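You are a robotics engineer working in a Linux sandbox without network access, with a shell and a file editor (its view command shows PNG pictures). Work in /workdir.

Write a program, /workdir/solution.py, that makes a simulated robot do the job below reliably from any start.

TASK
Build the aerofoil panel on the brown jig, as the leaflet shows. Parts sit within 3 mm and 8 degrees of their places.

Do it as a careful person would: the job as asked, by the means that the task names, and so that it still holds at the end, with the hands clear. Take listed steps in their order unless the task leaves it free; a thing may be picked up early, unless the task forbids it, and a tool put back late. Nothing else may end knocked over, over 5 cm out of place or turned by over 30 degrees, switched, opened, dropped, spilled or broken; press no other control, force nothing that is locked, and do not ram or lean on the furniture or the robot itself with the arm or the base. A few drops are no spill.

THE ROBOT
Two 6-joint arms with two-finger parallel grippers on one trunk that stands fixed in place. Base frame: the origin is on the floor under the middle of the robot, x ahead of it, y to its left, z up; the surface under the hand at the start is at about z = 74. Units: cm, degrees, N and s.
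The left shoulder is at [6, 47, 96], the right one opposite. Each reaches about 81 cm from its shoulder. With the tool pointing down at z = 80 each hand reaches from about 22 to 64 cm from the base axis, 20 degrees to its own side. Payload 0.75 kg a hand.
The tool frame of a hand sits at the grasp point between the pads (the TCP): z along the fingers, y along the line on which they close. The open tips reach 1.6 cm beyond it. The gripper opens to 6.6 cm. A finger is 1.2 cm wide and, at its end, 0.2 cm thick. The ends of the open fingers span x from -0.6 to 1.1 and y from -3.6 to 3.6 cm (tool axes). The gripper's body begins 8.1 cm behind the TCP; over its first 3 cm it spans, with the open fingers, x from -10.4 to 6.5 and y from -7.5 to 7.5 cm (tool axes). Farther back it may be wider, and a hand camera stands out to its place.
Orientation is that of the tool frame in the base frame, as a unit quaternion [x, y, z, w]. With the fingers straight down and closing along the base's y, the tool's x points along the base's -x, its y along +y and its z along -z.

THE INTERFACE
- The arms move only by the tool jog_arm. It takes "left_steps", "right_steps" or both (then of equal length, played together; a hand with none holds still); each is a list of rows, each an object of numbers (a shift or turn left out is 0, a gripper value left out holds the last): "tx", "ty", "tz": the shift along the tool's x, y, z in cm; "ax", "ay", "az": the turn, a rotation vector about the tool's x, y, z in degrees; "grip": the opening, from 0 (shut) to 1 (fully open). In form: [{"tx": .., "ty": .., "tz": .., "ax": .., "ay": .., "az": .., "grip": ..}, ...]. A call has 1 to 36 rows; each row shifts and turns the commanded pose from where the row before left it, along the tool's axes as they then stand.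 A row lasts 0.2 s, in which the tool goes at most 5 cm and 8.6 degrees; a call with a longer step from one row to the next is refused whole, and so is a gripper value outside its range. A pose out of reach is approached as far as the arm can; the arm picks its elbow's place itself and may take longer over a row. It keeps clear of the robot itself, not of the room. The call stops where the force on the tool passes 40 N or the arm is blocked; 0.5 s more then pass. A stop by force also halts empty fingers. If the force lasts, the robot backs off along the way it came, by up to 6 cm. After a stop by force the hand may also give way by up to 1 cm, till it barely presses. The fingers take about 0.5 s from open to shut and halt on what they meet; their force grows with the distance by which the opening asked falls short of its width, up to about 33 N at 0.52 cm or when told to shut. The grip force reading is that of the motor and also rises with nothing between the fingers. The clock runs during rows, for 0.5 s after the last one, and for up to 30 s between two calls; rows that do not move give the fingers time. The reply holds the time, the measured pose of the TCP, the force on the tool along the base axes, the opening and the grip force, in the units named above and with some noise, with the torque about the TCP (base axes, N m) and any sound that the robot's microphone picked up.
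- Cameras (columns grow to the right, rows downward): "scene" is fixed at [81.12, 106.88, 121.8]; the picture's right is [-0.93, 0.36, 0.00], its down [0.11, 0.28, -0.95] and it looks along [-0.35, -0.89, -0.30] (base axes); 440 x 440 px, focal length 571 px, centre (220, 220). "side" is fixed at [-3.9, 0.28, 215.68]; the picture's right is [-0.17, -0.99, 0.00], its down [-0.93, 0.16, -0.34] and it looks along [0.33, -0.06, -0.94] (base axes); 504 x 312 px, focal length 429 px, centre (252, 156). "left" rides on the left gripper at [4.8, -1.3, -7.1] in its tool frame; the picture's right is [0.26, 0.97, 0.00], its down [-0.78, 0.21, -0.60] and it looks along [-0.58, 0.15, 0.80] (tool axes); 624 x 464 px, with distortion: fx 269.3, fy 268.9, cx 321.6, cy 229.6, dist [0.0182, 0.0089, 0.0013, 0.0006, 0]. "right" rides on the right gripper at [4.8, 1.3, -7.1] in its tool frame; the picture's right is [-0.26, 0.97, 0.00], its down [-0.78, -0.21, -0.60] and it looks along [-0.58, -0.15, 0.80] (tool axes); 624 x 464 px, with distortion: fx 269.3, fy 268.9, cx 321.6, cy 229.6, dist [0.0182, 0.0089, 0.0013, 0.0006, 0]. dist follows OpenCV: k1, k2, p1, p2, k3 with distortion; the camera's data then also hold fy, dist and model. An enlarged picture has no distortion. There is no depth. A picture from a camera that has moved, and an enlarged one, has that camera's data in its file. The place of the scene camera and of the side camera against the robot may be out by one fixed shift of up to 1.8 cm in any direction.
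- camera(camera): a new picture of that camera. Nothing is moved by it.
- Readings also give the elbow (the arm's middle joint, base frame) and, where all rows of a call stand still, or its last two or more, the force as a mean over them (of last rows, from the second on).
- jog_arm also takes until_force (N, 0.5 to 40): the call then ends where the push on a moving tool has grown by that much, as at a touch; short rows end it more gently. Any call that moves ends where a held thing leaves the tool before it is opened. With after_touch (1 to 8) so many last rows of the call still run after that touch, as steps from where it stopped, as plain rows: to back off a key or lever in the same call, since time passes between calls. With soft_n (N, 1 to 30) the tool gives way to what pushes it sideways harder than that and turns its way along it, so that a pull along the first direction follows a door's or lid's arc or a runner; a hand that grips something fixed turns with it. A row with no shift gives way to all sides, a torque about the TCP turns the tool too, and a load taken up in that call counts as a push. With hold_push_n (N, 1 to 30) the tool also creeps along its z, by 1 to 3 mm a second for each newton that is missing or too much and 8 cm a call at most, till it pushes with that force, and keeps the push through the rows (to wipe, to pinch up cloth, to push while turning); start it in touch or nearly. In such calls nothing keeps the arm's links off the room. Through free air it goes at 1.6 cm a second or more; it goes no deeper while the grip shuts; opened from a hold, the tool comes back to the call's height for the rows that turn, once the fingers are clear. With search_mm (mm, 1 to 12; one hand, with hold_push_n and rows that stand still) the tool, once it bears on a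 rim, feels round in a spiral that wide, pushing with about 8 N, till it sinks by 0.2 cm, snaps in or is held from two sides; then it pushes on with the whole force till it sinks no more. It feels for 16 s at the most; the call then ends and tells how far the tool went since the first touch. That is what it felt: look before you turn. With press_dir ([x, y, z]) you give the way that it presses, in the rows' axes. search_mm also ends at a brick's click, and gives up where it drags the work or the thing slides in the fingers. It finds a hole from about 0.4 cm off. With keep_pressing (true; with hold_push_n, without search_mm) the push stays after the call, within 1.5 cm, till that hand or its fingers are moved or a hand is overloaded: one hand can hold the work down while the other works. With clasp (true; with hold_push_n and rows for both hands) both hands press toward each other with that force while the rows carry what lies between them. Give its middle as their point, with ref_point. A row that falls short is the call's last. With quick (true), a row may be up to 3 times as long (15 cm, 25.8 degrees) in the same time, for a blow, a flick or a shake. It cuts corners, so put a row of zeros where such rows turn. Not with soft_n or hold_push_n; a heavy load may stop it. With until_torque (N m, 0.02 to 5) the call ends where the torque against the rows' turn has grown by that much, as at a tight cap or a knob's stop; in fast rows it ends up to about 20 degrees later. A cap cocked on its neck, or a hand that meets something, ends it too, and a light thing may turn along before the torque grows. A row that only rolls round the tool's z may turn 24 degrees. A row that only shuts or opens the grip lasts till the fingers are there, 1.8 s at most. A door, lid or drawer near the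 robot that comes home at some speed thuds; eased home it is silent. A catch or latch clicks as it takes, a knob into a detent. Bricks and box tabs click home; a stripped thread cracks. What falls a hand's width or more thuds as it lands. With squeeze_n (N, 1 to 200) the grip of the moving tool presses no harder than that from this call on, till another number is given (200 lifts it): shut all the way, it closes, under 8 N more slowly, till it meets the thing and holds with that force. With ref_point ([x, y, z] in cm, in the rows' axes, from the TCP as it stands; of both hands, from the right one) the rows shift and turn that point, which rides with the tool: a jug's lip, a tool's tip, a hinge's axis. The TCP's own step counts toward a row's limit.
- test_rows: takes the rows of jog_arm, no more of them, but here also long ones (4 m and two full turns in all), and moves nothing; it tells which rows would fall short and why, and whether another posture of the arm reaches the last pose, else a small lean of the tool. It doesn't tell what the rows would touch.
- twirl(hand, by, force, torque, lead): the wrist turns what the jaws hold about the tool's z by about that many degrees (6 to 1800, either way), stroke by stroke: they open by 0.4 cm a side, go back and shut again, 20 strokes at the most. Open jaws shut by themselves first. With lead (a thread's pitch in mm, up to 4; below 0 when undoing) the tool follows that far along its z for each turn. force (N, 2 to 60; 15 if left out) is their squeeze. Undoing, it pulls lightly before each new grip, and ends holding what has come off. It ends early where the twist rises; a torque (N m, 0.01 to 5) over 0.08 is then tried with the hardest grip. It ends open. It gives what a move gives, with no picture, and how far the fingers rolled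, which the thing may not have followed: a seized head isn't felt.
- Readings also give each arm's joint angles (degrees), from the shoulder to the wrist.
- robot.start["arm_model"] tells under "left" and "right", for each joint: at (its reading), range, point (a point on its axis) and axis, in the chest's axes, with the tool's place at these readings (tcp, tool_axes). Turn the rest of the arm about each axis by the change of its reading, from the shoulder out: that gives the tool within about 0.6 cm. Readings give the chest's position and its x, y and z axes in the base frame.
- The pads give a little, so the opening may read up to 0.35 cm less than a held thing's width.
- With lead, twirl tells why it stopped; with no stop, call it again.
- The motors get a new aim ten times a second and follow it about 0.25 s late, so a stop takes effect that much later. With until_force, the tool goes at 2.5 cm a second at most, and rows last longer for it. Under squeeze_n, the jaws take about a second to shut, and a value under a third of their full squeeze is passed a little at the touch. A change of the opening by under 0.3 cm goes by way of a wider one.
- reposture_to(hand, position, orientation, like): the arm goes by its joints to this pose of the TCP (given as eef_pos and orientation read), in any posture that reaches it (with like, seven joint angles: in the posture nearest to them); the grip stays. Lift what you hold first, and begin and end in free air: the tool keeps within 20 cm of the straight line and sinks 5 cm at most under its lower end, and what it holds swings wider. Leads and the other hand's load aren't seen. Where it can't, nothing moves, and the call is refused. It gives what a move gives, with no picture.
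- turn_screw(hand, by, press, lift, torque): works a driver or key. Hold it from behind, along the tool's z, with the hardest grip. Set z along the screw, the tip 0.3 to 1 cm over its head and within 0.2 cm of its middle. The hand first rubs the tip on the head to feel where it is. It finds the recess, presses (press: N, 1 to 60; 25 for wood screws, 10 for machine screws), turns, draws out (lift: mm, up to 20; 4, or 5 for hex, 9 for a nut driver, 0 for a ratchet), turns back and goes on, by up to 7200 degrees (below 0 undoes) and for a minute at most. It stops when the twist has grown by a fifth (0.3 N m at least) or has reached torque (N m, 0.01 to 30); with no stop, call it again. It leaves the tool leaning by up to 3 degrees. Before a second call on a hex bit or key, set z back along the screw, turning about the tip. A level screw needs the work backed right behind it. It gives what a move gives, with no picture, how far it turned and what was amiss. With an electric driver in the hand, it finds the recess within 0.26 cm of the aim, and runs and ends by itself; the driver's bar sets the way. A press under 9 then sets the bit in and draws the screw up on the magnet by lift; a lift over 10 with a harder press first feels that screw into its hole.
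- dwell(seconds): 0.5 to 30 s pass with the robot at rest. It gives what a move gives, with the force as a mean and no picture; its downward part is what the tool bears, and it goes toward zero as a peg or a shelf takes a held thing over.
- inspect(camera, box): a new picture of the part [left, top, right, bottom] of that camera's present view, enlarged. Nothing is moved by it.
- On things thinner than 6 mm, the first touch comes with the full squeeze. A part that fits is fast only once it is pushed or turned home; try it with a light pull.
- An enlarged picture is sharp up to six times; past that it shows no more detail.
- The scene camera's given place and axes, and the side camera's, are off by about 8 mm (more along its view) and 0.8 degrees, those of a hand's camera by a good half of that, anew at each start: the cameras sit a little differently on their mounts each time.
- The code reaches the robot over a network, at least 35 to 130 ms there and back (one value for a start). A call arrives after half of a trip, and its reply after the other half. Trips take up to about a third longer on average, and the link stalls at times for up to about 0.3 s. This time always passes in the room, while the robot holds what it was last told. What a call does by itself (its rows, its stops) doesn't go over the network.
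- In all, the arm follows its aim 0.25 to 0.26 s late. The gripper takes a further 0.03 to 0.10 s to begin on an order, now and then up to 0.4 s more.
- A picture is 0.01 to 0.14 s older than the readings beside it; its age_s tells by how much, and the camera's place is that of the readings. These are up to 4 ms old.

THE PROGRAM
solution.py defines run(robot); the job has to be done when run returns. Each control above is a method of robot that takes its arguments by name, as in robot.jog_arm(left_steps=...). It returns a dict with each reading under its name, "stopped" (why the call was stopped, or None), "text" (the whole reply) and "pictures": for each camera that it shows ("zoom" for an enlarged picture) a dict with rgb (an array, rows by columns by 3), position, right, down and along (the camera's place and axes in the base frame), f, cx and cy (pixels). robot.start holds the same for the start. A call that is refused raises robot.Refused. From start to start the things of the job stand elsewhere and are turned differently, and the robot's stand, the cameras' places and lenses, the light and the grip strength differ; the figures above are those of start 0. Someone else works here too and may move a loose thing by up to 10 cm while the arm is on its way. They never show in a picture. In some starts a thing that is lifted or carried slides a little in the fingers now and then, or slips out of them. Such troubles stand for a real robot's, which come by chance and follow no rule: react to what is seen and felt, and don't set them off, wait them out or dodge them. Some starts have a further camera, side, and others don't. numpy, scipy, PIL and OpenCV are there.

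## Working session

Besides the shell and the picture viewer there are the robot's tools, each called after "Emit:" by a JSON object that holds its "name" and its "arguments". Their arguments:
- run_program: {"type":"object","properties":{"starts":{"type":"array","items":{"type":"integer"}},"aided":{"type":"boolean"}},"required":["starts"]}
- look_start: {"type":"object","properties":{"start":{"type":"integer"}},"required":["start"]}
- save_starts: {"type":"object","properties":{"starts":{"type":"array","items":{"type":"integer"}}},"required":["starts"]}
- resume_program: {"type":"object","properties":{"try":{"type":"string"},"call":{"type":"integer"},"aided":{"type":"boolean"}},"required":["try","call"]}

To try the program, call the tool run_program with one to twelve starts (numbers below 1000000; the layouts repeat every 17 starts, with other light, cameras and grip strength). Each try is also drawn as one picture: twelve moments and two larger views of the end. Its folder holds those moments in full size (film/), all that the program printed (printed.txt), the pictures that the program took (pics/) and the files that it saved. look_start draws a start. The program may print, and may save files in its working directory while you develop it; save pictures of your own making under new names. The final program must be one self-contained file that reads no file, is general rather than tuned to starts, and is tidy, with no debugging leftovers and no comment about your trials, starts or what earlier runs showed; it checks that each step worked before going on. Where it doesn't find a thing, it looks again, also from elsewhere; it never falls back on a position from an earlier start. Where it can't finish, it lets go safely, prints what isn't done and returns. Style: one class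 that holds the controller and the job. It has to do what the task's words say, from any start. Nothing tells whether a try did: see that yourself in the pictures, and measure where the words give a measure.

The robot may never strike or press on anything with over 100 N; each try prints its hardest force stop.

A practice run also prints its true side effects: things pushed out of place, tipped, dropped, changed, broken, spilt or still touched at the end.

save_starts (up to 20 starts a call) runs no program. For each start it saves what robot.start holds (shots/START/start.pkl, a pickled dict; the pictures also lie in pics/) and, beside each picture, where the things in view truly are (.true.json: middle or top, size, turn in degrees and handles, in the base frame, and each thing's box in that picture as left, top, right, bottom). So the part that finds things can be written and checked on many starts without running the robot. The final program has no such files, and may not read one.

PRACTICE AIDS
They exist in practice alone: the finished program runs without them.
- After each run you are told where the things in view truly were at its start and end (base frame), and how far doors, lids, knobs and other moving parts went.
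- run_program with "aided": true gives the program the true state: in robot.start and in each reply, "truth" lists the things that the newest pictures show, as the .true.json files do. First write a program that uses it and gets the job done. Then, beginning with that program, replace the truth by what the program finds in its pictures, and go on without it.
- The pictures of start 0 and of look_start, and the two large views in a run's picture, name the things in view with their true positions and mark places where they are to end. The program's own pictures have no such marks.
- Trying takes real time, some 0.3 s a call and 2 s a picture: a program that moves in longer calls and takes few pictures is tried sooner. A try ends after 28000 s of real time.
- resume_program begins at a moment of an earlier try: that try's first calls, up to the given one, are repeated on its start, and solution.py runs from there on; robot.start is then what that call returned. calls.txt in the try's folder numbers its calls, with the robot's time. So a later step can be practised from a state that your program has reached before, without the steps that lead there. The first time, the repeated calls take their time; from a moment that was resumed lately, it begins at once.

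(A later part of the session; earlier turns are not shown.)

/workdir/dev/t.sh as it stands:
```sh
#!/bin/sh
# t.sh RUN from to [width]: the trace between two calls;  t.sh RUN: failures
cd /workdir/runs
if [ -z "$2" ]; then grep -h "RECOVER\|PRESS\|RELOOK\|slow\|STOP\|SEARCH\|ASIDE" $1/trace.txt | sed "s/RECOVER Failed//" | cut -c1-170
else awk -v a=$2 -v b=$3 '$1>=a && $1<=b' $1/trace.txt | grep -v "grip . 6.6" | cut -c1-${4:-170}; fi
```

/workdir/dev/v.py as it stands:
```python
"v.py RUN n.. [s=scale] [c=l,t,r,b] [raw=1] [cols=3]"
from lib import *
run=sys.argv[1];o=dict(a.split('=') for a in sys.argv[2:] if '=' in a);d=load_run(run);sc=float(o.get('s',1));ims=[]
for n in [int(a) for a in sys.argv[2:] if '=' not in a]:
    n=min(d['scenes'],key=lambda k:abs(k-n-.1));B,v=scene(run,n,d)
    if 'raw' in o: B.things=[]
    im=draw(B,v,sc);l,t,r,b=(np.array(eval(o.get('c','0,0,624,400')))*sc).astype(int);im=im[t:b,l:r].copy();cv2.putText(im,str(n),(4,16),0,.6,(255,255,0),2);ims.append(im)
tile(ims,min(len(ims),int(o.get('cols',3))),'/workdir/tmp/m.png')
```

Emit:
{"name": "run_program", "arguments": {"starts": [209,1024,1033,1006,1054,1050,1047,1048,1028,1039,1043,1001]}}

```text
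start 209: the program ran to its end; ended at 1638 s after 1131 calls; force stops 0; side effects: none; picture: runs/037_start209/film.png
truly, at the start (base frame, cm): plywood rib middle [48.0, 34.1, 76.3], turned -90.0 degrees; plywood rib middle [48.0, 31.5, 76.3], turned -90.0 degrees; end rib middle [48.0, 28.9, 76.3], turned -90.0 degrees; plywood rib middle [48.0, 26.3, 76.3], turned -90.0 degrees; plywood rib middle [48.0, 23.7, 76.3], turned -90.0 degrees; plywood rib middle [48.0, 21.1, 76.3], turned -90.0 degrees; end rib middle [48.0, 18.5, 76.3], turned -90.0 degrees; plywood rib middle [48.0, 15.9, 76.3], turned -90.0 degrees; spruce spar middle [28.4, -8.0, 75.6], turned -94.0 degrees; spruce spar middle [37.6, -7.8, 74.4], turned -89.0 degrees; carbon tube middle [32.2, -8.0, 75.6], turned -90.0 degrees; foam nose block middle [45.7, -55.2, 75.3], turned 90.0 degrees; foam nose block middle [68.0, -40.4, 75.3], turned -135.0 degrees; foam nose block middle [61.7, -52.9, 75.3], turned 105.0 degrees; foam nose block middle [57.1, -41.9, 75.3], turned 7.0 degrees; foam nose block middle [34.3, -57.7, 75.3], turned -83.0 degrees
truly, at the end (base frame, cm): plywood rib middle [49.5, -14.9, 76.5], turned -90.0 degrees; plywood rib middle [49.5, 3.5, 76.5], turned -90.0 degrees; end rib middle [49.5, 8.2, 76.5], turned -90.0 degrees; plywood rib middle [49.5, -10.3, 76.5], turned -90.0 degrees; plywood rib middle [49.5, -1.1, 76.5], turned -90.0 degrees; plywood rib middle [49.5, -5.7, 76.5], turned -90.0 degrees; end rib middle [49.5, -24.2, 76.5], turned -90.0 degrees; plywood rib middle [49.5, -19.5, 76.5], turned -90.0 degrees; spruce spar middle [46.0, -8.1, 76.2], turned 90.0 degrees; spruce spar middle [37.6, -7.8, 74.4], turned -89.0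 degrees; carbon tube middle [32.2, -8.0, 75.6], turned -90.0 degrees; foam nose block middle [43.3, -3.5, 77.1], turned -90.0 degrees; foam nose block middle [43.3, 1.3, 77.1], turned -90.0 degrees; foam nose block middle [43.3, -12.6, 77.1], turned -90.0 degrees; foam nose block middle [43.3, -21.9, 77.1], turned -90.0 degrees; foam nose block middle [29.2, 16.2, 75.3], turned 89.0 degrees
jig [49.3 -7.8]  s:69 P L 0:70 14:524!!!!!!!!!!!!! cpu 90 Not done: foam block (part 15), tray (part 16), servo (part 17), spruc

start 1024: the program ran to its end; ended at 1264 s after 833 calls; force stops 0; side effects: none; picture: runs/037_start1024/film.png
truly, at the start (base frame, cm): plywood rib middle [48.0, 29.1, 76.3], turned -90.0 degrees; plywood rib middle [48.0, 26.5, 76.3], turned -90.0 degrees; end rib middle [48.0, 23.9, 76.3], turned -90.0 degrees; plywood rib middle [48.0, 21.3, 76.3], turned -90.0 degrees; plywood rib middle [48.0, 18.7, 76.3], turned -90.0 degrees; plywood rib middle [48.0, 16.1, 76.3], turned -90.0 degrees; end rib middle [48.0, 13.5, 76.3], turned -90.0 degrees; plywood rib middle [48.0, 10.9, 76.3], turned -90.0 degrees; spruce spar middle [26.6, -12.8, 74.4], turned -90.0 degrees; spruce spar middle [35.1, -13.0, 75.6], turned -90.0 degrees; carbon tube middle [32.2, -13.0, 75.6], turned -90.0 degrees; foam nose block middle [38.3, -37.6, 75.3], turned -64.0 degrees; foam nose block middle [47.6, -39.5, 75.3], turned -142.0 degrees; foam nose block middle [53.9, -49.3, 75.3], turned -145.0 degrees; foam nose block middle [61.5, -35.7, 75.3], turned 69.0 degrees; foam nose block middle [67.4, -49.1, 75.3], turned -56.0 degrees
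truly, at the end (base frame, cm): plywood rib middle [49.5, -10.7, 76.5], turned -90.0 degrees; plywood rib middle [49.5, -15.3, 76.5], turned -90.0 degrees; end rib middle [49.5, 3.2, 76.5], turned -90.0 degrees; plywood rib middle [49.5, -1.5, 76.5], turned -90.0 degrees; plywood rib middle [49.5, -6.1, 76.5], turned -90.0 degrees; plywood rib middle [49.5, -19.9, 76.5], turned -90.0 degrees; end rib middle [49.5, -29.2, 76.5], turned -90.0 degrees; plywood rib middle [49.5, -24.5, 76.5], turned -90.0 degrees; spruce spar middle [46.1, -12.9, 78.0], turned 90.0 degrees; spruce spar middle [46.0, -12.9, 76.2], turned -90.0 degrees; carbon tube middle [52.2, -13.0, 77.1], turned -90.0 degrees; foam nose block middle [43.1, 0.8, 77.1], turned -90.0 degrees; foam nose block middle [43.1, -17.7, 77.1], turned -90.0 degrees; foam nose block middle [43.2, -26.7, 77.1], turned -90.0 degrees; foam nose block middle [43.3, -8.4, 77.1], turned -90.0 degrees; foam nose block middle [43.2, -3.8, 77.1], turned -90.0 degrees
jig [49.5 -12.9]  s:57 P L P L L PS L cpu 126 The panel is built.

start 1033: the program ran to its end; ended at 1280 s after 871 calls; force stops 0; side effects: none; picture: runs/037_start1033/film.png
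truly, at the start (base frame, cm): plywood rib middle [48.0, 34.1, 76.3], turned -90.0 degrees; plywood rib middle [48.0, 31.5, 76.3], turned -90.0 degrees; end rib middle [48.0, 28.9, 76.3], turned -90.0 degrees; plywood rib middle [48.0, 26.3, 76.3], turned -90.0 degrees; plywood rib middle [48.0, 23.7, 76.3], turned -90.0 degrees; plywood rib middle [48.0, 21.1, 76.3], turned -90.0 degrees; end rib middle [48.0, 18.5, 76.3], turned -90.0 degrees; plywood rib middle [48.0, 15.9, 76.3], turned -90.0 degrees; spruce spar middle [29.1, -8.0, 75.6], turned -90.0 degrees; spruce spar middle [36.4, -11.6, 75.6], turned -90.0 degrees; carbon tube middle [32.2, -8.0, 75.6], turned -90.0 degrees; foam nose block middle [58.2, -48.7, 75.3], turned 22.0 degrees; foam nose block middle [46.5, -32.6, 75.3], turned 5.0 degrees; foam nose block middle [32.4, -51.1, 75.3], turned -29.0 degrees; foam nose block middle [40.4, -55.1, 75.3], turned -4.0 degrees; foam nose block middle [42.7, -39.5, 75.3], turned 0.0 degrees
truly, at the end (base frame, cm): plywood rib middle [49.5, -19.5, 76.5], turned -90.0 degrees; plywood rib middle [49.5, -14.9, 76.5], turned -90.0 degrees; end rib middle [49.5, -24.2, 76.5], turned -90.0 degrees; plywood rib middle [49.5, -10.3, 76.5], turned -90.0 degrees; plywood rib middle [49.5, 3.5, 76.5], turned -90.0 degrees; plywood rib middle [49.5, -1.1, 76.5], turned -90.0 degrees; end rib middle [49.5, 8.2, 76.5], turned -90.0 degrees; plywood rib middle [49.5, -5.7, 76.5], turned -90.0 degrees; spruce spar middle [46.0, -7.9, 76.2], turned 90.0 degrees; spruce spar middle [46.1, -8.1, 78.0], turned 90.0 degrees; carbon tube middle [52.2, -8.0, 77.1], turned 90.0 degrees; foam nose block middle [43.2, -3.3, 77.1], turned -90.0 degrees; foam nose block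 middle [43.2, -12.7, 77.1], turned -90.0 degrees; foam nose block middle [43.2, 1.3, 77.1], turned -90.0 degrees; foam nose block middle [43.2, 5.8, 77.1], turned -90.0 degrees; foam nose block middle [43.2, -17.3, 77.1], turned -90.0 degrees
jig [49.2 -8.0]  s:59 PS L P L P L 18:62 P L P L 19:64 L cpu 121 The panel is built.

start 1006: the program ran to its end; ended at 1361 s after 875 calls; force stops 0; side effects: none; picture: runs/037_start1006/film.png
truly, at the start (base frame, cm): plywood rib middle [53.0, 34.1, 76.3], turned -90.0 degrees; plywood rib middle [53.0, 31.5, 76.3], turned -90.0 degrees; end rib middle [53.0, 28.9, 76.3], turned -90.0 degrees; plywood rib middle [53.0, 26.3, 76.3], turned -90.0 degrees; plywood rib middle [53.0, 23.7, 76.3], turned -90.0 degrees; plywood rib middle [53.0, 21.1, 76.3], turned -90.0 degrees; end rib middle [53.0, 18.5, 76.3], turned -90.0 degrees; plywood rib middle [53.0, 15.9, 76.3], turned -90.0 degrees; spruce spar middle [34.1, -8.0, 75.6], turned -90.0 degrees; spruce spar middle [40.1, -8.0, 75.6], turned -90.0 degrees; carbon tube middle [37.2, -8.0, 75.6], turned -90.0 degrees; foam nose block middle [37.8, -54.3, 75.3], turned -110.0 degrees; foam nose block middle [65.3, -48.1, 75.3], turned 8.0 degrees; foam nose block middle [71.2, -41.3, 75.3], turned 74.0 degrees; foam nose block middle [38.9, -32.4, 75.3], turned -36.0 degrees; foam nose block middle [50.8, -31.0, 75.3], turned 15.0 degrees
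truly, at the end (base frame, cm): plywood rib middle [54.5, -14.9, 76.5], turned -90.0 degrees; plywood rib middle [54.5, -10.3, 76.5], turned -90.0 degrees; end rib middle [54.5, 8.2, 76.5], turned -90.0 degrees; plywood rib middle [54.5, -5.7, 76.5], turned -90.0 degrees; plywood rib middle [54.5, -1.1, 76.5], turned -90.0 degrees; plywood rib middle [54.5, 3.5, 76.5], turned -90.0 degrees; end rib middle [54.5, -24.2, 76.5], turned -90.0 degrees; plywood rib middle [54.5, -19.5, 76.5], turned -90.0 degrees; spruce spar middle [51.0, -8.1, 76.2], turned -90.0 degrees; spruce spar middle [51.1, -7.9, 78.0], turned 90.0 degrees; carbon tube middle [57.2, -8.0, 77.1], turned -90.0 degrees; foam nose block middle [48.2, -3.3, 77.1], turned -90.0 degrees; foam nose block middle [48.2, 5.8, 77.1], turned -90.0 degrees; foam nose block middle [48.3, 1.3, 77.1], turned -90.0 degrees; foam nose block middle [48.2, -12.6, 77.1], turned -90.0 degrees; foam nose block middle [48.1, -17.1, 77.1], turned -90.0 degrees
jig [54.5 -7.9]  s:57 P L 11:57!! cpu 122 The panel is built.

start 1054: the program ran to its end; ended at 1299 s after 833 calls; force stops 0; side effects: none; picture: runs/037_start1054/film.png
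truly, at the start (base frame, cm): plywood rib middle [48.0, 34.1, 76.3], turned -90.0 degrees; plywood rib middle [48.0, 31.5, 76.3], turned -90.0 degrees; end rib middle [48.0, 28.9, 76.3], turned -90.0 degrees; plywood rib middle [48.0, 26.3, 76.3], turned -90.0 degrees; plywood rib middle [48.0, 23.7, 76.3], turned -90.0 degrees; plywood rib middle [48.0, 21.1, 76.3], turned -90.0 degrees; end rib middle [48.0, 18.5, 76.3], turned -90.0 degrees; plywood rib middle [48.0, 15.9, 76.3], turned -90.0 degrees; spruce spar middle [26.0, -8.5, 74.4], turned -88.0 degrees; spruce spar middle [35.1, -8.0, 75.6], turned -90.0 degrees; carbon tube middle [32.2, -8.0, 75.6], turned -90.0 degrees; foam nose block middle [58.3, -56.5, 75.3], turned -106.0 degrees; foam nose block middle [71.0, -41.5, 75.3], turned 154.0 degrees; foam nose block middle [33.3, -57.7, 75.3], turned 122.0 degrees; foam nose block middle [57.2, -36.3, 75.3], turned 99.0 degrees; foam nose block middle [42.7, -57.1, 75.3], turned 92.0 degrees
truly, at the end (base frame, cm): plywood rib middle [49.5, -14.9, 76.5], turned -90.0 degrees; plywood rib middle [49.5, -10.3, 76.5], turned -90.0 degrees; end rib middle [49.5, 8.2, 76.5], turned -90.0 degrees; plywood rib middle [49.5, 3.5, 76.5], turned -90.0 degrees; plywood rib middle [49.5, -1.1, 76.5], turned -90.0 degrees; plywood rib middle [49.5, -5.7, 76.5], turned -90.0 degrees; end rib middle [49.5, -24.2, 76.5], turned -90.0 degrees; plywood rib middle [49.5, -19.5, 76.5], turned -90.0 degrees; spruce spar middle [46.1, -7.9, 78.0], turned 90.0 degrees; spruce spar middle [46.0, -8.0, 76.2], turned 90.0 degrees; carbon tube middle [52.2, -8.0, 77.1], turned 90.0 degrees; foam nose block middle [43.2, 5.9, 77.1], turned -90.0 degrees; foam nose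 block middle [43.3, 1.3, 77.1], turned -90.0 degrees; foam nose block middle [43.3, -3.3, 77.1], turned -90.0 degrees; foam nose block middle [43.2, -17.2, 77.1], turned -90.0 degrees; foam nose block middle [43.3, -12.6, 77.1], turned -90.0 degrees
jig [49.8 -7.9]  s:57 PS L 16:56! L L cpu 117 The panel is built.

start 1050: the program ran to its end; ended at 1259 s after 861 calls; force stops 0; side effects: none; picture: runs/037_start1050/film.png
truly, at the start (base frame, cm): plywood rib middle [48.0, 34.1, 76.3], turned -90.0 degrees; plywood rib middle [48.0, 31.5, 76.3], turned -90.0 degrees; end rib middle [48.0, 28.9, 76.3], turned -90.0 degrees; plywood rib middle [48.0, 26.3, 76.3], turned -90.0 degrees; plywood rib middle [48.0, 23.7, 76.3], turned -90.0 degrees; plywood rib middle [48.0, 21.1, 76.3], turned -90.0 degrees; end rib middle [48.0, 18.5, 76.3], turned -90.0 degrees; plywood rib middle [48.0, 15.9, 76.3], turned -90.0 degrees; spruce spar middle [29.1, -8.0, 75.6], turned -90.0 degrees; spruce spar middle [36.4, -11.6, 75.6], turned -90.0 degrees; carbon tube middle [32.2, -8.0, 75.6], turned -90.0 degrees; foam nose block middle [58.2, -48.7, 75.3], turned 22.0 degrees; foam nose block middle [46.5, -32.6, 75.3], turned 5.0 degrees; foam nose block middle [32.4, -51.1, 75.3], turned -29.0 degrees; foam nose block middle [40.4, -55.1, 75.3], turned -4.0 degrees; foam nose block middle [42.7, -39.5, 75.3], turned 0.0 degrees
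truly, at the end (base frame, cm): plywood rib middle [49.5, -19.5, 76.5], turned -90.0 degrees; plywood rib middle [49.5, -14.9, 76.5], turned -90.0 degrees; end rib middle [49.5, -24.2, 76.5], turned -90.0 degrees; plywood rib middle [49.5, -10.3, 76.5], turned -90.0 degrees; plywood rib middle [49.5, 3.5, 76.5], turned -90.0 degrees; plywood rib middle [49.5, -1.1, 76.5], turned -90.0 degrees; end rib middle [49.5, 8.2, 76.5], turned -90.0 degrees; plywood rib middle [49.5, -5.7, 76.5], turned -90.0 degrees; spruce spar middle [46.0, -7.9, 78.0], turned -90.0 degrees; spruce spar middle [46.0, -8.0, 76.2], turned 90.0 degrees; carbon tube middle [52.2, -8.0, 77.1], turned 90.0 degrees; foam nose block middle [43.3, -21.8, 77.1], turned -90.0 degrees; foam nose block middle [43.3, -3.4, 77.1], turned -90.0 degrees; foam nose block middle [43.2, 1.2, 77.1], turned -90.0 degrees; foam nose block middle [43.2, 5.8, 77.1], turned -90.0 degrees; foam nose block middle [43.2, -12.7, 77.1], turned -90.0 degrees
jig [49.2 -8.0]  s:59 P L 9:56!! P L L L cpu 120 The panel is built.

start 1047: the program ran to its end; ended at 1326 s after 898 calls; force stops 0; side effects: none; picture: runs/037_start1047/film.png
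truly, at the start (base frame, cm): plywood rib middle [48.0, 34.1, 76.3], turned -90.0 degrees; plywood rib middle [48.0, 31.5, 76.3], turned -90.0 degrees; end rib middle [48.0, 28.9, 76.3], turned -90.0 degrees; plywood rib middle [48.0, 26.3, 76.3], turned -90.0 degrees; plywood rib middle [48.0, 23.7, 76.3], turned -90.0 degrees; plywood rib middle [48.0, 21.1, 76.3], turned -90.0 degrees; end rib middle [48.0, 18.5, 76.3], turned -90.0 degrees; plywood rib middle [48.0, 15.9, 76.3], turned -90.0 degrees; spruce spar middle [28.0, -8.1, 75.2], turned -96.0 degrees; spruce spar middle [35.1, -8.0, 75.6], turned -90.0 degrees; carbon tube middle [32.2, -8.0, 75.6], turned -90.0 degrees; foam nose block middle [38.3, -58.1, 75.3], turned -9.0 degrees; foam nose block middle [61.8, -47.4, 75.3], turned 93.0 degrees; foam nose block middle [46.4, -48.7, 75.3], turned -149.0 degrees; foam nose block middle [37.6, -38.2, 75.3], turned 34.0 degrees; foam nose block middle [48.2, -32.7, 75.3], turned 7.0 degrees
truly, at the end (base frame, cm): plywood rib middle [49.5, -19.5, 76.5], turned -90.0 degrees; plywood rib middle [49.5, -14.9, 76.5], turned -90.0 degrees; end rib middle [49.5, 8.2, 76.5], turned -90.0 degrees; plywood rib middle [49.5, -10.3, 76.5], turned -90.0 degrees; plywood rib middle [49.5, 3.5, 76.5], turned -90.0 degrees; plywood rib middle [49.5, -1.1, 76.5], turned -90.0 degrees; end rib middle [49.5, -24.2, 76.5], turned -90.0 degrees; plywood rib middle [49.5, -5.7, 76.5], turned -90.0 degrees; spruce spar middle [46.0, -8.0, 76.2], turned 90.0 degrees; spruce spar middle [46.1, -7.9, 78.0], turned -90.0 degrees; carbon tube middle [52.2, -7.9, 77.1], turned 90.0 degrees; foam nose block middle [43.2, 1.3, 77.1], turned -90.0 degrees; foam nose block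 middle [43.4, -3.4, 77.1], turned -90.0 degrees; foam nose block middle [43.2, -17.2, 77.1], turned -90.0 degrees; foam nose block middle [43.2, -12.6, 77.1], turned -90.0 degrees; foam nose block middle [43.2, -21.7, 77.1], turned -90.0 degrees
jig [48.8 -8.0]  s:57 17:64 P L L L PS L cpu 125 The panel is built.

start 1048: the program ran to its end; ended at 1133 s after 807 calls; force stops 0; side effects: none; picture: runs/037_start1048/film.png
truly, at the start (base frame, cm): plywood rib middle [48.0, 34.1, 76.3], turned -90.0 degrees; plywood rib middle [48.0, 31.5, 76.3], turned -90.0 degrees; end rib middle [48.0, 28.9, 76.3], turned -90.0 degrees; plywood rib middle [48.0, 26.3, 76.3], turned -90.0 degrees; plywood rib middle [48.0, 23.7, 76.3], turned -90.0 degrees; plywood rib middle [48.0, 21.1, 76.3], turned -90.0 degrees; end rib middle [48.0, 18.5, 76.3], turned -90.0 degrees; plywood rib middle [48.0, 15.9, 76.3], turned -90.0 degrees; spruce spar middle [25.5, -11.4, 74.4], turned -90.0 degrees; spruce spar middle [35.1, -8.0, 75.6], turned -90.0 degrees; carbon tube middle [32.2, -8.0, 75.6], turned -90.0 degrees; foam nose block middle [38.6, -53.1, 75.3], turned 3.0 degrees; foam nose block middle [69.1, -39.3, 75.3], turned 17.0 degrees; foam nose block middle [50.4, -52.1, 75.3], turned -120.0 degrees; foam nose block middle [44.1, -33.8, 75.3], turned 31.0 degrees; foam nose block middle [52.7, -35.0, 75.3], turned -104.0 degrees
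truly, at the end (base frame, cm): plywood rib middle [49.5, -19.5, 76.5], turned -90.0 degrees; plywood rib middle [49.5, -14.9, 76.5], turned -90.0 degrees; end rib middle [49.5, 8.2, 76.5], turned -90.0 degrees; plywood rib middle [49.5, -10.3, 76.5], turned -90.0 degrees; plywood rib middle [49.5, 3.5, 76.5], turned -90.0 degrees; plywood rib middle [49.5, -1.1, 76.5], turned -90.0 degrees; end rib middle [49.5, -24.2, 76.5], turned -90.0 degrees; plywood rib middle [49.5, -5.7, 76.5], turned -90.0 degrees; spruce spar middle [46.1, -7.9, 78.0], turned 90.0 degrees; spruce spar middle [46.0, -8.0, 76.2], turned 90.0 degrees; carbon tube middle [52.2, -7.9, 77.1], turned 90.0 degrees; foam nose block middle [43.1, 1.2, 77.1], turned -90.0 degrees; foam nose block middle [43.3, 5.7, 77.1], turned -90.0 degrees; foam nose block middle [43.3, -17.3, 77.1], turned -90.0 degrees; foam nose block middle [43.2, -12.7, 77.1], turned -90.0 degrees; foam nose block middle [43.1, -21.9, 77.1], turned -90.0 degrees
jig [49.4 -7.4]  s:57 17:51!! L cpu 110 The panel is built.

start 1028: the program ran to its end; ended at 1298 s after 849 calls; force stops 0; side effects: none; picture: runs/037_start1028/film.png
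truly, at the start (base frame, cm): plywood rib middle [53.0, 29.1, 76.3], turned -90.0 degrees; plywood rib middle [53.0, 26.5, 76.3], turned -90.0 degrees; end rib middle [53.0, 23.9, 76.3], turned -90.0 degrees; plywood rib middle [53.0, 21.3, 76.3], turned -90.0 degrees; plywood rib middle [53.0, 18.7, 76.3], turned -90.0 degrees; plywood rib middle [53.0, 16.1, 76.3], turned -90.0 degrees; end rib middle [53.0, 13.5, 76.3], turned -90.0 degrees; plywood rib middle [53.0, 10.9, 76.3], turned -90.0 degrees; spruce spar middle [34.1, -13.0, 75.6], turned -90.0 degrees; spruce spar middle [40.1, -13.0, 75.6], turned -90.0 degrees; carbon tube middle [37.2, -13.0, 75.6], turned -90.0 degrees; foam nose block middle [34.1, -57.5, 75.3], turned 168.0 degrees; foam nose block middle [38.8, -36.0, 75.3], turned -19.0 degrees; foam nose block middle [74.7, -43.2, 75.3], turned 81.0 degrees; foam nose block middle [60.0, -49.8, 75.3], turned 81.0 degrees; foam nose block middle [70.9, -50.5, 75.3], turned -143.0 degrees
truly, at the end (base frame, cm): plywood rib middle [54.5, -15.3, 76.5], turned -90.0 degrees; plywood rib middle [54.5, -10.7, 76.5], turned -90.0 degrees; end rib middle [54.5, 3.2, 76.5], turned -90.0 degrees; plywood rib middle [54.5, -6.1, 76.5], turned -90.0 degrees; plywood rib middle [54.5, -1.5, 76.5], turned -90.0 degrees; plywood rib middle [54.5, -19.9, 76.5], turned -90.0 degrees; end rib middle [54.5, -29.2, 76.5], turned -90.0 degrees; plywood rib middle [54.5, -24.5, 76.5], turned -90.0 degrees; spruce spar middle [51.0, -13.0, 76.2], turned 90.0 degrees; spruce spar middle [51.1, -12.9, 78.0], turned -90.0 degrees; carbon tube middle [57.2, -13.1, 77.1], turned 90.0 degrees; foam nose block middle [48.3, -26.8, 77.1], turned -90.0 degrees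; foam nose block middle [48.3, -22.2, 77.1], turned -90.0 degrees; foam nose block middle [48.3, 0.9, 77.1], turned -90.0 degrees; foam nose block middle [48.2, -17.7, 77.1], turned -90.0 degrees; foam nose block middle [48.1, -3.7, 77.1], turned -90.0 degrees
jig [54.5 -12.3]  s:57 L L cpu 117 The panel is built.

start 1039: the program ran to its end; ended at 1291 s after 851 calls; force stops 0; side effects: none; picture: runs/037_start1039/film.png
truly, at the start (base frame, cm): plywood rib middle [58.0, 34.1, 76.3], turned -90.0 degrees; plywood rib middle [58.0, 31.5, 76.3], turned -90.0 degrees; end rib middle [58.0, 28.9, 76.3], turned -90.0 degrees; plywood rib middle [58.0, 26.3, 76.3], turned -90.0 degrees; plywood rib middle [58.0, 23.7, 76.3], turned -90.0 degrees; plywood rib middle [58.0, 21.1, 76.3], turned -90.0 degrees; end rib middle [58.0, 18.5, 76.3], turned -90.0 degrees; plywood rib middle [58.0, 15.9, 76.3], turned -90.0 degrees; spruce spar middle [39.1, -8.0, 75.6], turned -90.0 degrees; spruce spar middle [47.1, -8.5, 74.4], turned -91.0 degrees; carbon tube middle [42.2, -8.0, 75.6], turned -90.0 degrees; foam nose block middle [40.7, -38.4, 75.3], turned 92.0 degrees; foam nose block middle [64.8, -36.8, 75.3], turned 75.0 degrees; foam nose block middle [46.2, -45.0, 75.3], turned -103.0 degrees; foam nose block middle [68.5, -46.1, 75.3], turned -94.0 degrees; foam nose block middle [54.4, -42.7, 75.3], turned 21.0 degrees
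truly, at the end (base frame, cm): plywood rib middle [59.5, -19.5, 76.5], turned -90.0 degrees; plywood rib middle [59.5, -14.9, 76.5], turned -90.0 degrees; end rib middle [59.5, -24.2, 76.5], turned -90.0 degrees; plywood rib middle [59.5, -10.3, 76.5], turned -90.0 degrees; plywood rib middle [59.5, -5.7, 76.5], turned -90.0 degrees; plywood rib middle [59.5, 3.5, 76.5], turned -90.0 degrees; end rib middle [59.5, 8.2, 76.5], turned -90.0 degrees; plywood rib middle [59.5, -1.1, 76.5], turned -90.0 degrees; spruce spar middle [56.0, -7.9, 76.2], turned -90.0 degrees; spruce spar middle [56.1, -7.8, 78.0], turned -90.0 degrees; carbon tube middle [62.2, -7.9, 77.1], turned -90.0 degrees; foam nose block middle [53.2, -17.2, 77.1], turned -90.0 degrees; foam nose block middle [53.1, 1.3, 77.1], turned -90.0 degrees; foam nose block middle [53.3, 5.9, 77.1], turned -90.0 degrees; foam nose block middle [53.3, -3.3, 77.1], turned -90.0 degrees; foam nose block middle [53.3, -21.8, 77.1], turned -90.0 degrees
jig [58.8 -7.5]  s:57 P L 0:64 P L L cpu 113 The panel is built.

start 1043: the program ran to its end; ended at 1269 s after 842 calls; force stops 0; side effects: none; picture: runs/037_start1043/film.png
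truly, at the start (base frame, cm): plywood rib middle [48.0, 34.1, 76.3], turned -90.0 degrees; plywood rib middle [48.0, 31.5, 76.3], turned -90.0 degrees; end rib middle [48.0, 28.9, 76.3], turned -90.0 degrees; plywood rib middle [48.0, 26.3, 76.3], turned -90.0 degrees; plywood rib middle [48.0, 23.7, 76.3], turned -90.0 degrees; plywood rib middle [48.0, 21.1, 76.3], turned -90.0 degrees; end rib middle [48.0, 18.5, 76.3], turned -90.0 degrees; plywood rib middle [48.0, 15.9, 76.3], turned -90.0 degrees; spruce spar middle [29.1, -8.0, 75.6], turned -90.0 degrees; spruce spar middle [37.9, -8.5, 74.4], turned -91.0 degrees; carbon tube middle [32.2, -8.0, 75.6], turned -90.0 degrees; foam nose block middle [33.8, -30.2, 75.3], turned 108.0 degrees; foam nose block middle [48.2, -33.9, 75.3], turned 1.0 degrees; foam nose block middle [40.7, -33.4, 75.3], turned 91.0 degrees; foam nose block middle [41.9, -40.3, 75.3], turned 7.0 degrees; foam nose block middle [58.6, -39.2, 75.3], turned 179.0 degrees
truly, at the end (base frame, cm): plywood rib middle [49.5, -14.9, 76.5], turned -90.0 degrees; plywood rib middle [49.5, -10.3, 76.5], turned -90.0 degrees; end rib middle [49.5, 8.2, 76.5], turned -90.0 degrees; plywood rib middle [49.5, 3.5, 76.5], turned -90.0 degrees; plywood rib middle [49.5, -1.1, 76.5], turned -90.0 degrees; plywood rib middle [49.5, -5.7, 76.5], turned -90.0 degrees; end rib middle [49.5, -24.2, 76.5], turned -90.0 degrees; plywood rib middle [49.5, -19.5, 76.5], turned -90.0 degrees; spruce spar middle [46.0, -7.9, 76.2], turned 90.0 degrees; spruce spar middle [46.1, -8.0, 78.0], turned -90.0 degrees; carbon tube middle [52.2, -8.0, 77.1], turned 90.0 degrees; foam nose block middle [43.3, -3.3, 77.1], turned -90.0 degrees; foam nose block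 middle [43.1, -17.2, 77.1], turned -90.0 degrees; foam nose block middle [43.1, 1.3, 77.1], turned -90.0 degrees; foam nose block middle [43.3, -12.7, 77.1], turned -90.0 degrees; foam nose block middle [43.4, -21.8, 77.1], turned -90.0 degrees
jig [49.4 -8.0]  s:57 PS L L P L L L PS L cpu 113 The panel is built.

start 1001: the program ran to its end; ended at 1345 s after 900 calls; force stops 0; side effects: none; picture: runs/037_start1001/film.png
truly, at the start (base frame, cm): plywood rib middle [58.0, 34.1, 76.3], turned -90.0 degrees; plywood rib middle [58.0, 31.5, 76.3], turned -90.0 degrees; end rib middle [58.0, 28.9, 76.3], turned -90.0 degrees; plywood rib middle [58.0, 26.3, 76.3], turned -90.0 degrees; plywood rib middle [58.0, 23.7, 76.3], turned -90.0 degrees; plywood rib middle [58.0, 21.1, 76.3], turned -90.0 degrees; end rib middle [58.0, 18.5, 76.3], turned -90.0 degrees; plywood rib middle [58.0, 15.9, 76.3], turned -90.0 degrees; spruce spar middle [39.1, -8.0, 75.6], turned -90.0 degrees; spruce spar middle [45.1, -8.0, 75.6], turned -90.0 degrees; carbon tube middle [42.2, -8.0, 75.6], turned -90.0 degrees; foam nose block middle [49.1, -43.2, 75.3], turned 100.0 degrees; foam nose block middle [70.0, -31.6, 75.3], turned 56.0 degrees; foam nose block middle [71.2, -50.7, 75.3], turned -61.0 degrees; foam nose block middle [53.0, -34.1, 75.3], turned -147.0 degrees; foam nose block middle [40.2, -34.8, 75.3], turned 8.0 degrees
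truly, at the end (base frame, cm): plywood rib middle [59.5, -19.5, 76.5], turned -90.0 degrees; plywood rib middle [59.5, -14.9, 76.5], turned -90.0 degrees; end rib middle [59.5, -24.2, 76.5], turned -90.0 degrees; plywood rib middle [59.5, -10.3, 76.5], turned -90.0 degrees; plywood rib middle [59.5, -5.7, 76.5], turned -90.0 degrees; plywood rib middle [59.5, 3.5, 76.5], turned -90.0 degrees; end rib middle [59.5, 8.2, 76.5], turned -90.0 degrees; plywood rib middle [59.5, -1.1, 76.5], turned -90.0 degrees; spruce spar middle [56.0, -8.0, 76.2], turned -90.0 degrees; spruce spar middle [56.1, -7.9, 78.0], turned -90.0 degrees; carbon tube middle [62.3, -7.9, 77.1], turned -90.0 degrees; foam nose block middle [53.3, -17.3, 77.1], turned -90.0 degrees; foam nose block middle [53.2, 5.9, 77.1], turned -90.0 degrees; foam nose block middle [53.2, -3.3, 77.1], turned -90.0 degrees; foam nose block middle [53.3, -21.9, 77.1], turned -90.0 degrees; foam nose block middle [53.2, -12.7, 77.1], turned -90.0 degrees
jig [59.6 -7.9]  s:59 P L 0:61 14:74 L cpu 118 The panel is built.
```

```bash
cd /workdir; for r in runs/037_*; do echo "$r: $(grep -h 'RECOVER' $r/trace.txt | cut -c1-90 | sed 's/RECOVER Failed//; s/  */ /g' | tr '\n' ';')"; done; grep -n "=== 14" runs/037_start209/trace.txt; dev/t.sh 037_start209 590 760 | grep -v "steady\|grip"
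```

```text
runs/037_start1001: 
runs/037_start1006:  501 ('the fingers did not close on a part'); 503 ('a foam block is not where it was');
runs/037_start1024: 
runs/037_start1028: 
runs/037_start1033: 
runs/037_start1039: 
runs/037_start1043: 
runs/037_start1047: 
runs/037_start1048:  669 ('there is no way to bring a spruce spar to its place'); 669 ('there is no way to bring a spruce spar to its place');
runs/037_start1050:  421 ('the fingers did not close on a part'); 423 ('a foam block is not where it was');
runs/037_start1054:  663 ('the fingers did not close on a part');
runs/037_start209:  631 ('a foam block is not where it was'); 687 ('no foam block was found'); 730 ('no foam block was found'); 767 ('no foam block was found'); 814 ('no foam block was found'); 851 ('no foam block was found'); 899 ('no foam block was found'); 931 ('a foam block is not where it was'); 976 ('no foam block was found');1015 ('no foam block was found');1043 ('a foam block is not where it was');1090 ('no foam block was found');1130 ('no foam block was found');
373: 606  === 14 foam block 13.8
 600   lower [.06 .19 1.90 s-0.1] [.10 -.03 1.54 s-0.1] [-.06 .12 1.27 s0.1] [-.10 -.15 .69 s-0.0] [.05 -.08 .25 s-0.1] [.13 .18 .26 s0.2] [.03 .09 -.12 s0.1]
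 601   track r ok [1.00 .96] [.27 .01 -.10][-.0 .4 -.1] @ [-5.92 9.29 .79][.1 -.3 .1]
 601   misfit [.11 -.25]
 606   misfit [.16 .82]
 606   track r ok [1.00 .97] [.04 .07 .02][-.1 .1 .0] @ [-5.96 9.27 .02][-.1 .1 .0]
 606   misfit [.09 .02]
 606  === 14 foam block 13.8
 606  PICK right tip[-.0 -.2 .7] z[-.0 -.5 -.9] cam[-.0 -.9 .5]
 609   again 2.18 [-.33 .23 .03 .26 .04 -.14]
 618   track r ok [1.00 .97] [.06 -.01 -.05][.1 .4 .0] @ [-15.02 -49.94 3.57][-.3 -.3 7.7]
 618  PUT_DOWN right 
 621   track r ok [.99 .95] [.05 -.01 -.06][.2 .1 .0] @ [-20.77 24.20 2.10][-.2 -.1 -179.3]
 625   lower [.20 -.00 .95 s0.2] [.04 -.13 .46 s0.2] [.05 .14 .42 s0.6]
 628  PICK left tip[1.1 .0 1.8] z[.3 .0 -1.0] cam[1.0 .0 .3]
 631   again 2.18 [.00 .00 .00 .00 .00 .00]
 631  RECOVER Failed('a foam block is not where it was')
 631  SEARCH foam block 1
 687  RECOVER Failed('no foam block was found')
 687  SEARCH foam block 1
 730  RECOVER Failed('no foam block was found')
 730  SEARCH foam block 1
```

```bash
cd /workdir/dev; python v.py 037_start209 631 635 cols=2 s=1; cd ..; dev/t.sh 037_start1048 660 700 | grep -v "steady\|grip"; dev/t.sh 037_start1006 490 510;  dev/t.sh 037_start1050 410 425; dev/t.sh 037_start1054 650 668
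```

```text
 663   lower [-.12 -.02 1.73 s-0.2] [.13 .01 1.60 s0.0] [-.02 -.02 1.21 s0.1] [.07 .17 1.00 s0.3] [-.09 -.01 .44 s0.1] [-.01 -.06 .29 s0.3] [.09 .01 .28 s0.7]
 664   track r ok [.88 .77] [-.01 .02 -.18][-.4 .5 .2] @ [-.08 .04 .10][.7 -.6 -.6]
 664   misfit [.12 .11]
 669   misfit [.11 .02]
 669   track r ok [.83 .78] [-.01 .01 -.05][-.2 .5 .5] @ [-.21 .01 -.05][-.2 .5 .5]
 669   misfit [.02 -.05]
 669  === 17 spruce spar 0.0
 669  RECOVER Failed('there is no way to bring a spruce spar to its place')
 669  RECOVER Failed('there is no way to bring a spruce spar to its place')
 669  SEARCH spruce spar 1
 671  note spruce spar 1.90 [-23.87 -3.05 -1.38][-1.7 4.7 -.7] True
 671  PICK right tip[.0 .0 -.3] z[.0 .0 -1.0] cam[-.0 -1.0 -.0]
 673   track r ok [1.00 .98] [.00 .07 .04][.9 -5.2 .4] @ [-23.86 -2.98 -1.35][-.9 -.5 -.3]
 673   again 1.90 [.00 .07 .04 .85 -5.20 .42]
 679   track r ok [1.00 .94] [.00 -.00 .05][-.3 -.4 -.0] @ [-23.77 -2.90 3.73][.1 -.1 -.3]
 679  INSERT right 
 683   track l ok [.92 .79] [.46 .01 .02][.2 -.9 .0] @ [-3.48 -.83 7.00][.2 -.2 .1]
 683  INSERT right 
 687   track l ok [.97 .89] [-.07 -.00 .00][-.5 .2 -.0] @ [-3.57 -.17 7.20][.5 .3 -179.5]
 690   track l ok [.99 .91] [-.04 .01 -.05][-.6 .3 -.0] @ [-3.30 -.00 4.44][-.3 -.5 179.8]
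 692   track l ok [.98 .92] [-.03 .00 -.02][-.6 .2 -.0] @ [-3.31 -.02 4.35][-.2 -.3 179.8]
 490   misfit [.16 .91]
 490   track r ok [.96 .81] [-.16 -.05 .09][.1 1.2 .1] @ [-6.16 -9.25 .09][.1 1.2 .1]
 490   misfit [.15 .13]
 490  === 11 foam block -4.6
 490  PICK right tip[1.1 .0 1.6] z[.0 .0 -1.0] cam[1.0 .0 .0]
 493   again 2.11 [.04 .02 -.02 -.01 .25 .09]
 495   steady 1 [-.04 -.02 -.30] [-.4 .1 .3]
 498   steady 2 [.11 .03 .02] [-.1 -.1 .1]
 499   grip r 0 -> 0.0 24.7
 500   grip r 5.5 -> 5.5 0.1
 501  RECOVER Failed('the fingers did not close on a part')
 501  PICK right tip[1.1 .0 1.8] z[.3 .0 -1.0] cam[1.0 .0 .3]
 503   note foam block 1.86 [-9.32 -24.08 -1.83][-.0 -.0 61.8] True
 503   again 2.11 [.00 .00 .00 .00 .00 .00]
 503  RECOVER Failed('a foam block is not where it was')
 503  PICK right tip[1.1 .0 1.6] z[.0 .0 -1.0] cam[1.0 .0 .0]
 505   again 2.10 [-.04 -.04 -.01 .04 .27 .10]
 506   steady 0 [-.06 -.05 .14] [.2 .1 .1]
 509   steady 2 [.07 .09 .08] [.1 .0 .1]
 510   grip r 0 -> 4.06 9.6
 412   misfit [.16 .17]
 412   track l ok [.81 .70] [-.00 -.03 -.13][1.4 .3 -.1] @ [-.00 16.17 -.13][1.4 .3 -.1]
 412   misfit [.08 -.09]
 412  === 9 foam block -13.8
 412  PICK right tip[1.1 .0 1.8] z[.3 .0 -1.0] cam[1.0 .0 .3]
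 415   again 2.16 [.03 -.15 -.01 .39 -.13 .39]
 416   steady 0 [.02 -.09 .06] [-.1 .2 .1]
 418   steady 1 [-.10 -.01 .01] [.0 -.0 .1]
 419   grip r 0 -> 0.0 25.3
 420   grip r 5.5 -> 5.47 0.0
 421  RECOVER Failed('the fingers did not close on a part')
 421  PICK right tip[1.1 .0 1.8] z[.3 .0 -1.0] cam[1.0 .0 .3]
 423   note foam block 2.03 [-16.76 -43.00 -1.82][.1 .0 60.4] True
 423   note foam block 1.85 [-8.61 -25.36 -1.88][-.0 .6 92.3] True
 423   again 2.16 [.00 .00 .00 .00 .00 .00]
 423  RECOVER Failed('a foam block is not where it was')
 423  PICK right tip[1.1 .0 1.6] z[.0 .0 -1.0] cam[1.0 .0 .0]
 425   again 2.13 [-.12 .01 -.02 .41 .05 .61]
 651   grip r 3.9 -> 3.89 0.0
 654   misfit [.06 -.06]
 654   track r ok [.71 .49] [-.07 .05 -.14][-.6 4.1 .0] @ [-.27 .05 -.14][-.6 4.1 .0]
 654   misfit [.06 -.05]
 654  === 16 servo 0.0
 654  PICK right tip[.0 .0 2.0] z[-.3 .0 -1.0] cam[-1.0 .0 .3]
 657   again 2.32 [.03 -.01 .03 .09 -.42 -.17]
 658   steady 0 [.07 -.05 .16] [.2 -.1 .0]
 660   steady 1 [.08 .06 -.07] [.1 -.1 -.1]
 661   grip r 0 -> 3.09 27.9
 662   grip r 3.7 -> 3.7 0.1
 663  RECOVER Failed('the fingers did not close on a part')
 663  PICK right tip[.0 .0 2.0] z[-.3 .0 -1.0] cam[-1.0 .0 .3]
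 665   again 2.24 [-.01 -.03 .04 -.04 .09 -.57]
 666   steady 0 [-.07 -.10 .37] [.0 -.0 -.1]
```

View /workdir/tmp/m.png

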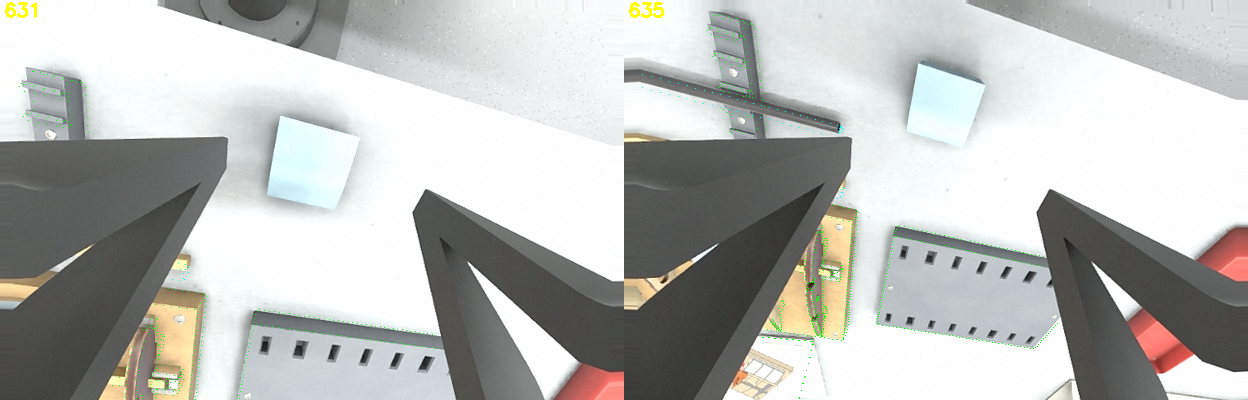

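```bash
cd /workdir; python - <<'P'
import glob,re
for r in sorted(glob.glob('runs/037_*')):
    L=[l.rstrip() for l in open(r+'/trace.txt') if 'steady' not in l and 'grip' not in l and 'lower' not in l];step=''
    for i,l in enumerate(L):
        if '===' in l: step=l.split('===')[1][:16]
        if 'PRESS' in l or ('RELOOK' in l and not any('PRESS' in x for x in L[i-3:i])):
            b=[x for x in L[max(i-4,0):i] if 'track' in x];a=[x for x in L[i:i+8] if 'track' in x]
            f=lambda x:re.sub(r'\] \[.*@','] @',x.split('track')[1]) if x else ''
            print(r[14:],l.split()[0],step,'P' if 'PRESS' in l else 'L',l.split()[2][:4],f(b[-1] if b else ''),'->',f(a[0] if a else ''))
P
```

```text
1001 98  0 spruce spar 0 P spru  l ok [1.00 .89] @ [-3.24 .00 1.02][1.9 4.2 -.1] ->  r ok [.99 .92] @ [-3.31 .01 .36][.1 -.1 .0]
1001 897  8 end rib 16.2 L end  r ok [.99 .93] @ [2.99 .13 1.33][.4 -.0 .2] ->  l ok [.87 .71] @ [.18 16.16 -.27][1.9 -.7 .0]
1006 535  11 foam block - P foam  r ok [.91 .75] @ [-6.08 -4.65 .10][-.2 3.0 -.1] ->  r ok [1.00 .97] @ [-6.05 -4.51 .04][.0 -.1 -.4]
1024 460  10 foam block - P foam  r ok [.98 .83] @ [-6.22 -9.22 .14][.1 6.2 .1] ->  r ok [1.00 .98] @ [-5.97 -9.09 .08][-.2 -.1 .0]
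1024 503  11 foam block - P foam  r ok [.97 .80] @ [-6.14 -4.67 .12][.0 2.6 .1] ->  r ok [1.00 .98] @ [-5.95 -4.55 .10][-.1 -.2 -.2]
1024 813  11 foam block - L foam  r ok [.97 .92] @ [2.92 .04 1.37][.2 -.1 .1] ->  r ok [.91 .80] @ [-7.59 -4.59 .37][-.1 7.3 .0]
1024 816  11 foam block - P foam  r ok [.91 .80] @ [-7.59 -4.59 .37][-.1 7.3 .0] ->  r ok [.99 .96] @ [-6.17 -4.63 .05][-.5 -.4 -.3]
1028 843  8 end rib 16.2 L end  r ok [.98 .92] @ [2.90 -.08 1.38][.0 -.0 .0] ->  l ok [.83 .65] @ [.04 16.15 -.11][-.5 .3 -.2]
1028 845  19 pitot block  L pito  l ok [.83 .65] @ [.04 16.15 -.11][-.5 .3 -.2] ->  r ok [.87 .82] @ [-5.87 .08 .03][.3 -1.3 .2]
1033 432  9 foam block -1 P foam  r ok [.99 .89] @ [-6.23 -13.72 .09][.0 .0 -.1] ->  r ok [.89 .83] @ [-5.95 -13.68 .10][-.7 .0 .2]
1033 683  16 servo 0.0 P serv  r ok [.84 .75] @ [-.29 .25 .03][3.5 3.1 .7] ->  r ok [.67 .62] @ [-.13 -.10 .01][.1 -.4 .0]
1033 771  18 carbon tube  P carb  l ok [.95 .90] @ [2.90 .19 1.34][-.1 -.0 -.0] ->  r ok [.94 .91] @ [2.89 .02 1.40][.1 -.0 .1]
1033 827  19 pitot block  P pito  r ok [.87 .75] @ [-5.89 .15 .19][.2 .2 .1] ->  r ok [.91 .77] @ [-6.08 -.06 .52][-1.6 -1.6 -.5]
1033 845  19 pitot block  P pito  r ok [.91 .77] @ [-6.08 -.06 .52][-1.6 -1.6 -.5] ->  r ok [.79 .71] @ [-5.90 .13 .10][.7 -.7 .4]
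1033 867  5 plywood rib 2 L plyw  r ok [.94 .89] @ [2.95 -.01 1.23][.5 -.0 .2] ->  r ok [.75 .57] @ [.02 2.34 .06][1.2 .3 -.2]
1039 101  0 spruce spar 0 P spru  l ok [1.00 .90] @ [-3.23 .05 .99][1.9 3.9 -.1] ->  r ok [1.00 .92] @ [-3.26 .05 .41][-.1 -.6 -.0]
1039 787  18 carbon tube  P carb  l ok [.92 .81] @ [3.01 .09 1.16][-.6 .2 -.4] ->  r ok [.94 .89] @ [2.96 .13 1.32][-.1 .0 -.1]
1039 848  8 end rib 16.2 L end  r ok [.98 .93] @ [2.90 .08 1.36][.3 -.0 .2] ->  l ok [.84 .75] @ [-.03 16.18 .04][-.5 .1 -.1]
1043 485  11 foam block - P foam  r ok [1.00 .91] @ [-6.21 -4.52 .11][-.1 .1 .1] ->  r ok [1.00 .98] @ [-5.94 -4.50 .11][-.1 -.1 -.1]
1043 802  1 end rib -16.2 L end  r ok [.91 .86] @ [2.94 -.03 1.29][.6 -.1 .2] ->  r ok [.85 .70] @ [.15 -15.87 -.21][7.2 -.6 -1.6]
1043 805  1 end rib -16.2 P end  r ok [.85 .70] @ [.15 -15.87 -.21][7.2 -.6 -1.6] ->  r ok [.81 .71] @ [.10 -16.20 -.37][1.1 -1.4 -.1]
1043 821  5 plywood rib 2 L plyw  r ok [.81 .71] @ [.10 -16.20 -.37][1.1 -1.4 -.1] ->  r ok [.80 .65] @ [.09 2.38 .00][.7 -.3 .1]
1043 823  9 foam block -1 L foam  r ok [.80 .65] @ [.09 2.38 .00][.7 -.3 .1] ->  r ok [1.00 .92] @ [-6.19 -13.77 .07][.2 -.6 -.4]
1043 825  9 foam block -1 P foam  r ok [1.00 .92] @ [-6.19 -13.77 .07][.2 -.6 -.4] ->  r ok [1.00 .98] @ [-5.93 -13.81 .11][.1 -.2 .1]
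1047 854  19 pitot block  P pito  r ok [.86 .80] @ [-6.11 .10 .18][.6 .1 .4] ->  r ok [.92 .85] @ [-5.99 .09 -.01][.4 -.1 .3]
1047 875  1 end rib -16.2 L end  r ok [.95 .89] @ [2.93 .02 1.28][.4 .0 .1] ->  r ok [.93 .80] @ [.11 -16.20 -.11][.2 -.1 .1]
1047 878  12 foam block 4 L foam  r ok [.93 .80] @ [.11 -16.20 -.11][.2 -.1 .1] ->  r ok [.98 .93] @ [-6.21 4.67 -.03][.1 -.5 .1]
1047 880  12 foam block 4 P foam  r ok [.98 .93] @ [-6.21 4.67 -.03][.1 -.5 .1] ->  r ok [1.00 .93] @ [-5.89 4.63 .05][-.0 -.1 .0]
1048 803  1 end rib -16.2 L end  r ok [1.00 .88] @ [-3.22 .16 2.18][.2 -.5 .0] ->  r ok [.84 .79] @ [.06 -16.22 -.10][.3 -.2 -.0]
1050 456  9 foam block -1 P foam  r ok [.97 .79] @ [-5.90 -13.81 .10][-.3 -10.9 .0] ->  r ok [1.00 .99] @ [-5.91 -13.76 .05][-.1 -.2 -.1]
1050 834  19 pitot block  P pito  r ok [.89 .82] @ [-5.97 .08 .13][.2 2.1 .1] ->  r ok [.92 .81] @ [-5.90 .09 .10][.3 -.1 .4]
1050 855  1 end rib -16.2 L end  l ok [.98 .92] @ [-5.96 4.69 -.01][.1 -.2 -.0] ->  r ok [.81 .68] @ [.05 -16.21 -.10][.5 -.5 .0]
1050 858  9 foam block -1 L foam  r ok [.81 .68] @ [.05 -16.21 -.10][.5 -.5 .0] ->  r ok [1.00 .99] @ [-6.00 -13.81 .05][-.0 -.1 -.1]
1054 552  13 foam block 9 P foam  r ok [1.00 .94] @ [-6.26 9.18 .07][-.1 .0 -.1] ->  l ok [1.00 .95] @ [-5.96 9.28 .08][-.0 -.2 .1]
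1054 827  1 end rib -16.2 L end  r ok [.92 .87] @ [2.94 -.03 1.27][.5 -.0 .3] ->  r ok [.73 .64] @ [.07 -16.16 -.09][1.0 .5 -.1]
1054 830  5 plywood rib 2 L plyw  r ok [.73 .64] @ [.07 -16.16 -.09][1.0 .5 -.1] ->  r ok [.69 .66] @ [.10 2.28 -.06][-.7 -.1 .2]
209 117  0 spruce spar 0 P spru  l ok [1.00 .93] @ [-3.28 .19 .28][.4 -2.6 .1] ->  r ok [.99 .87] @ [-3.32 -.04 .38][-.2 -.4 -.0]
```

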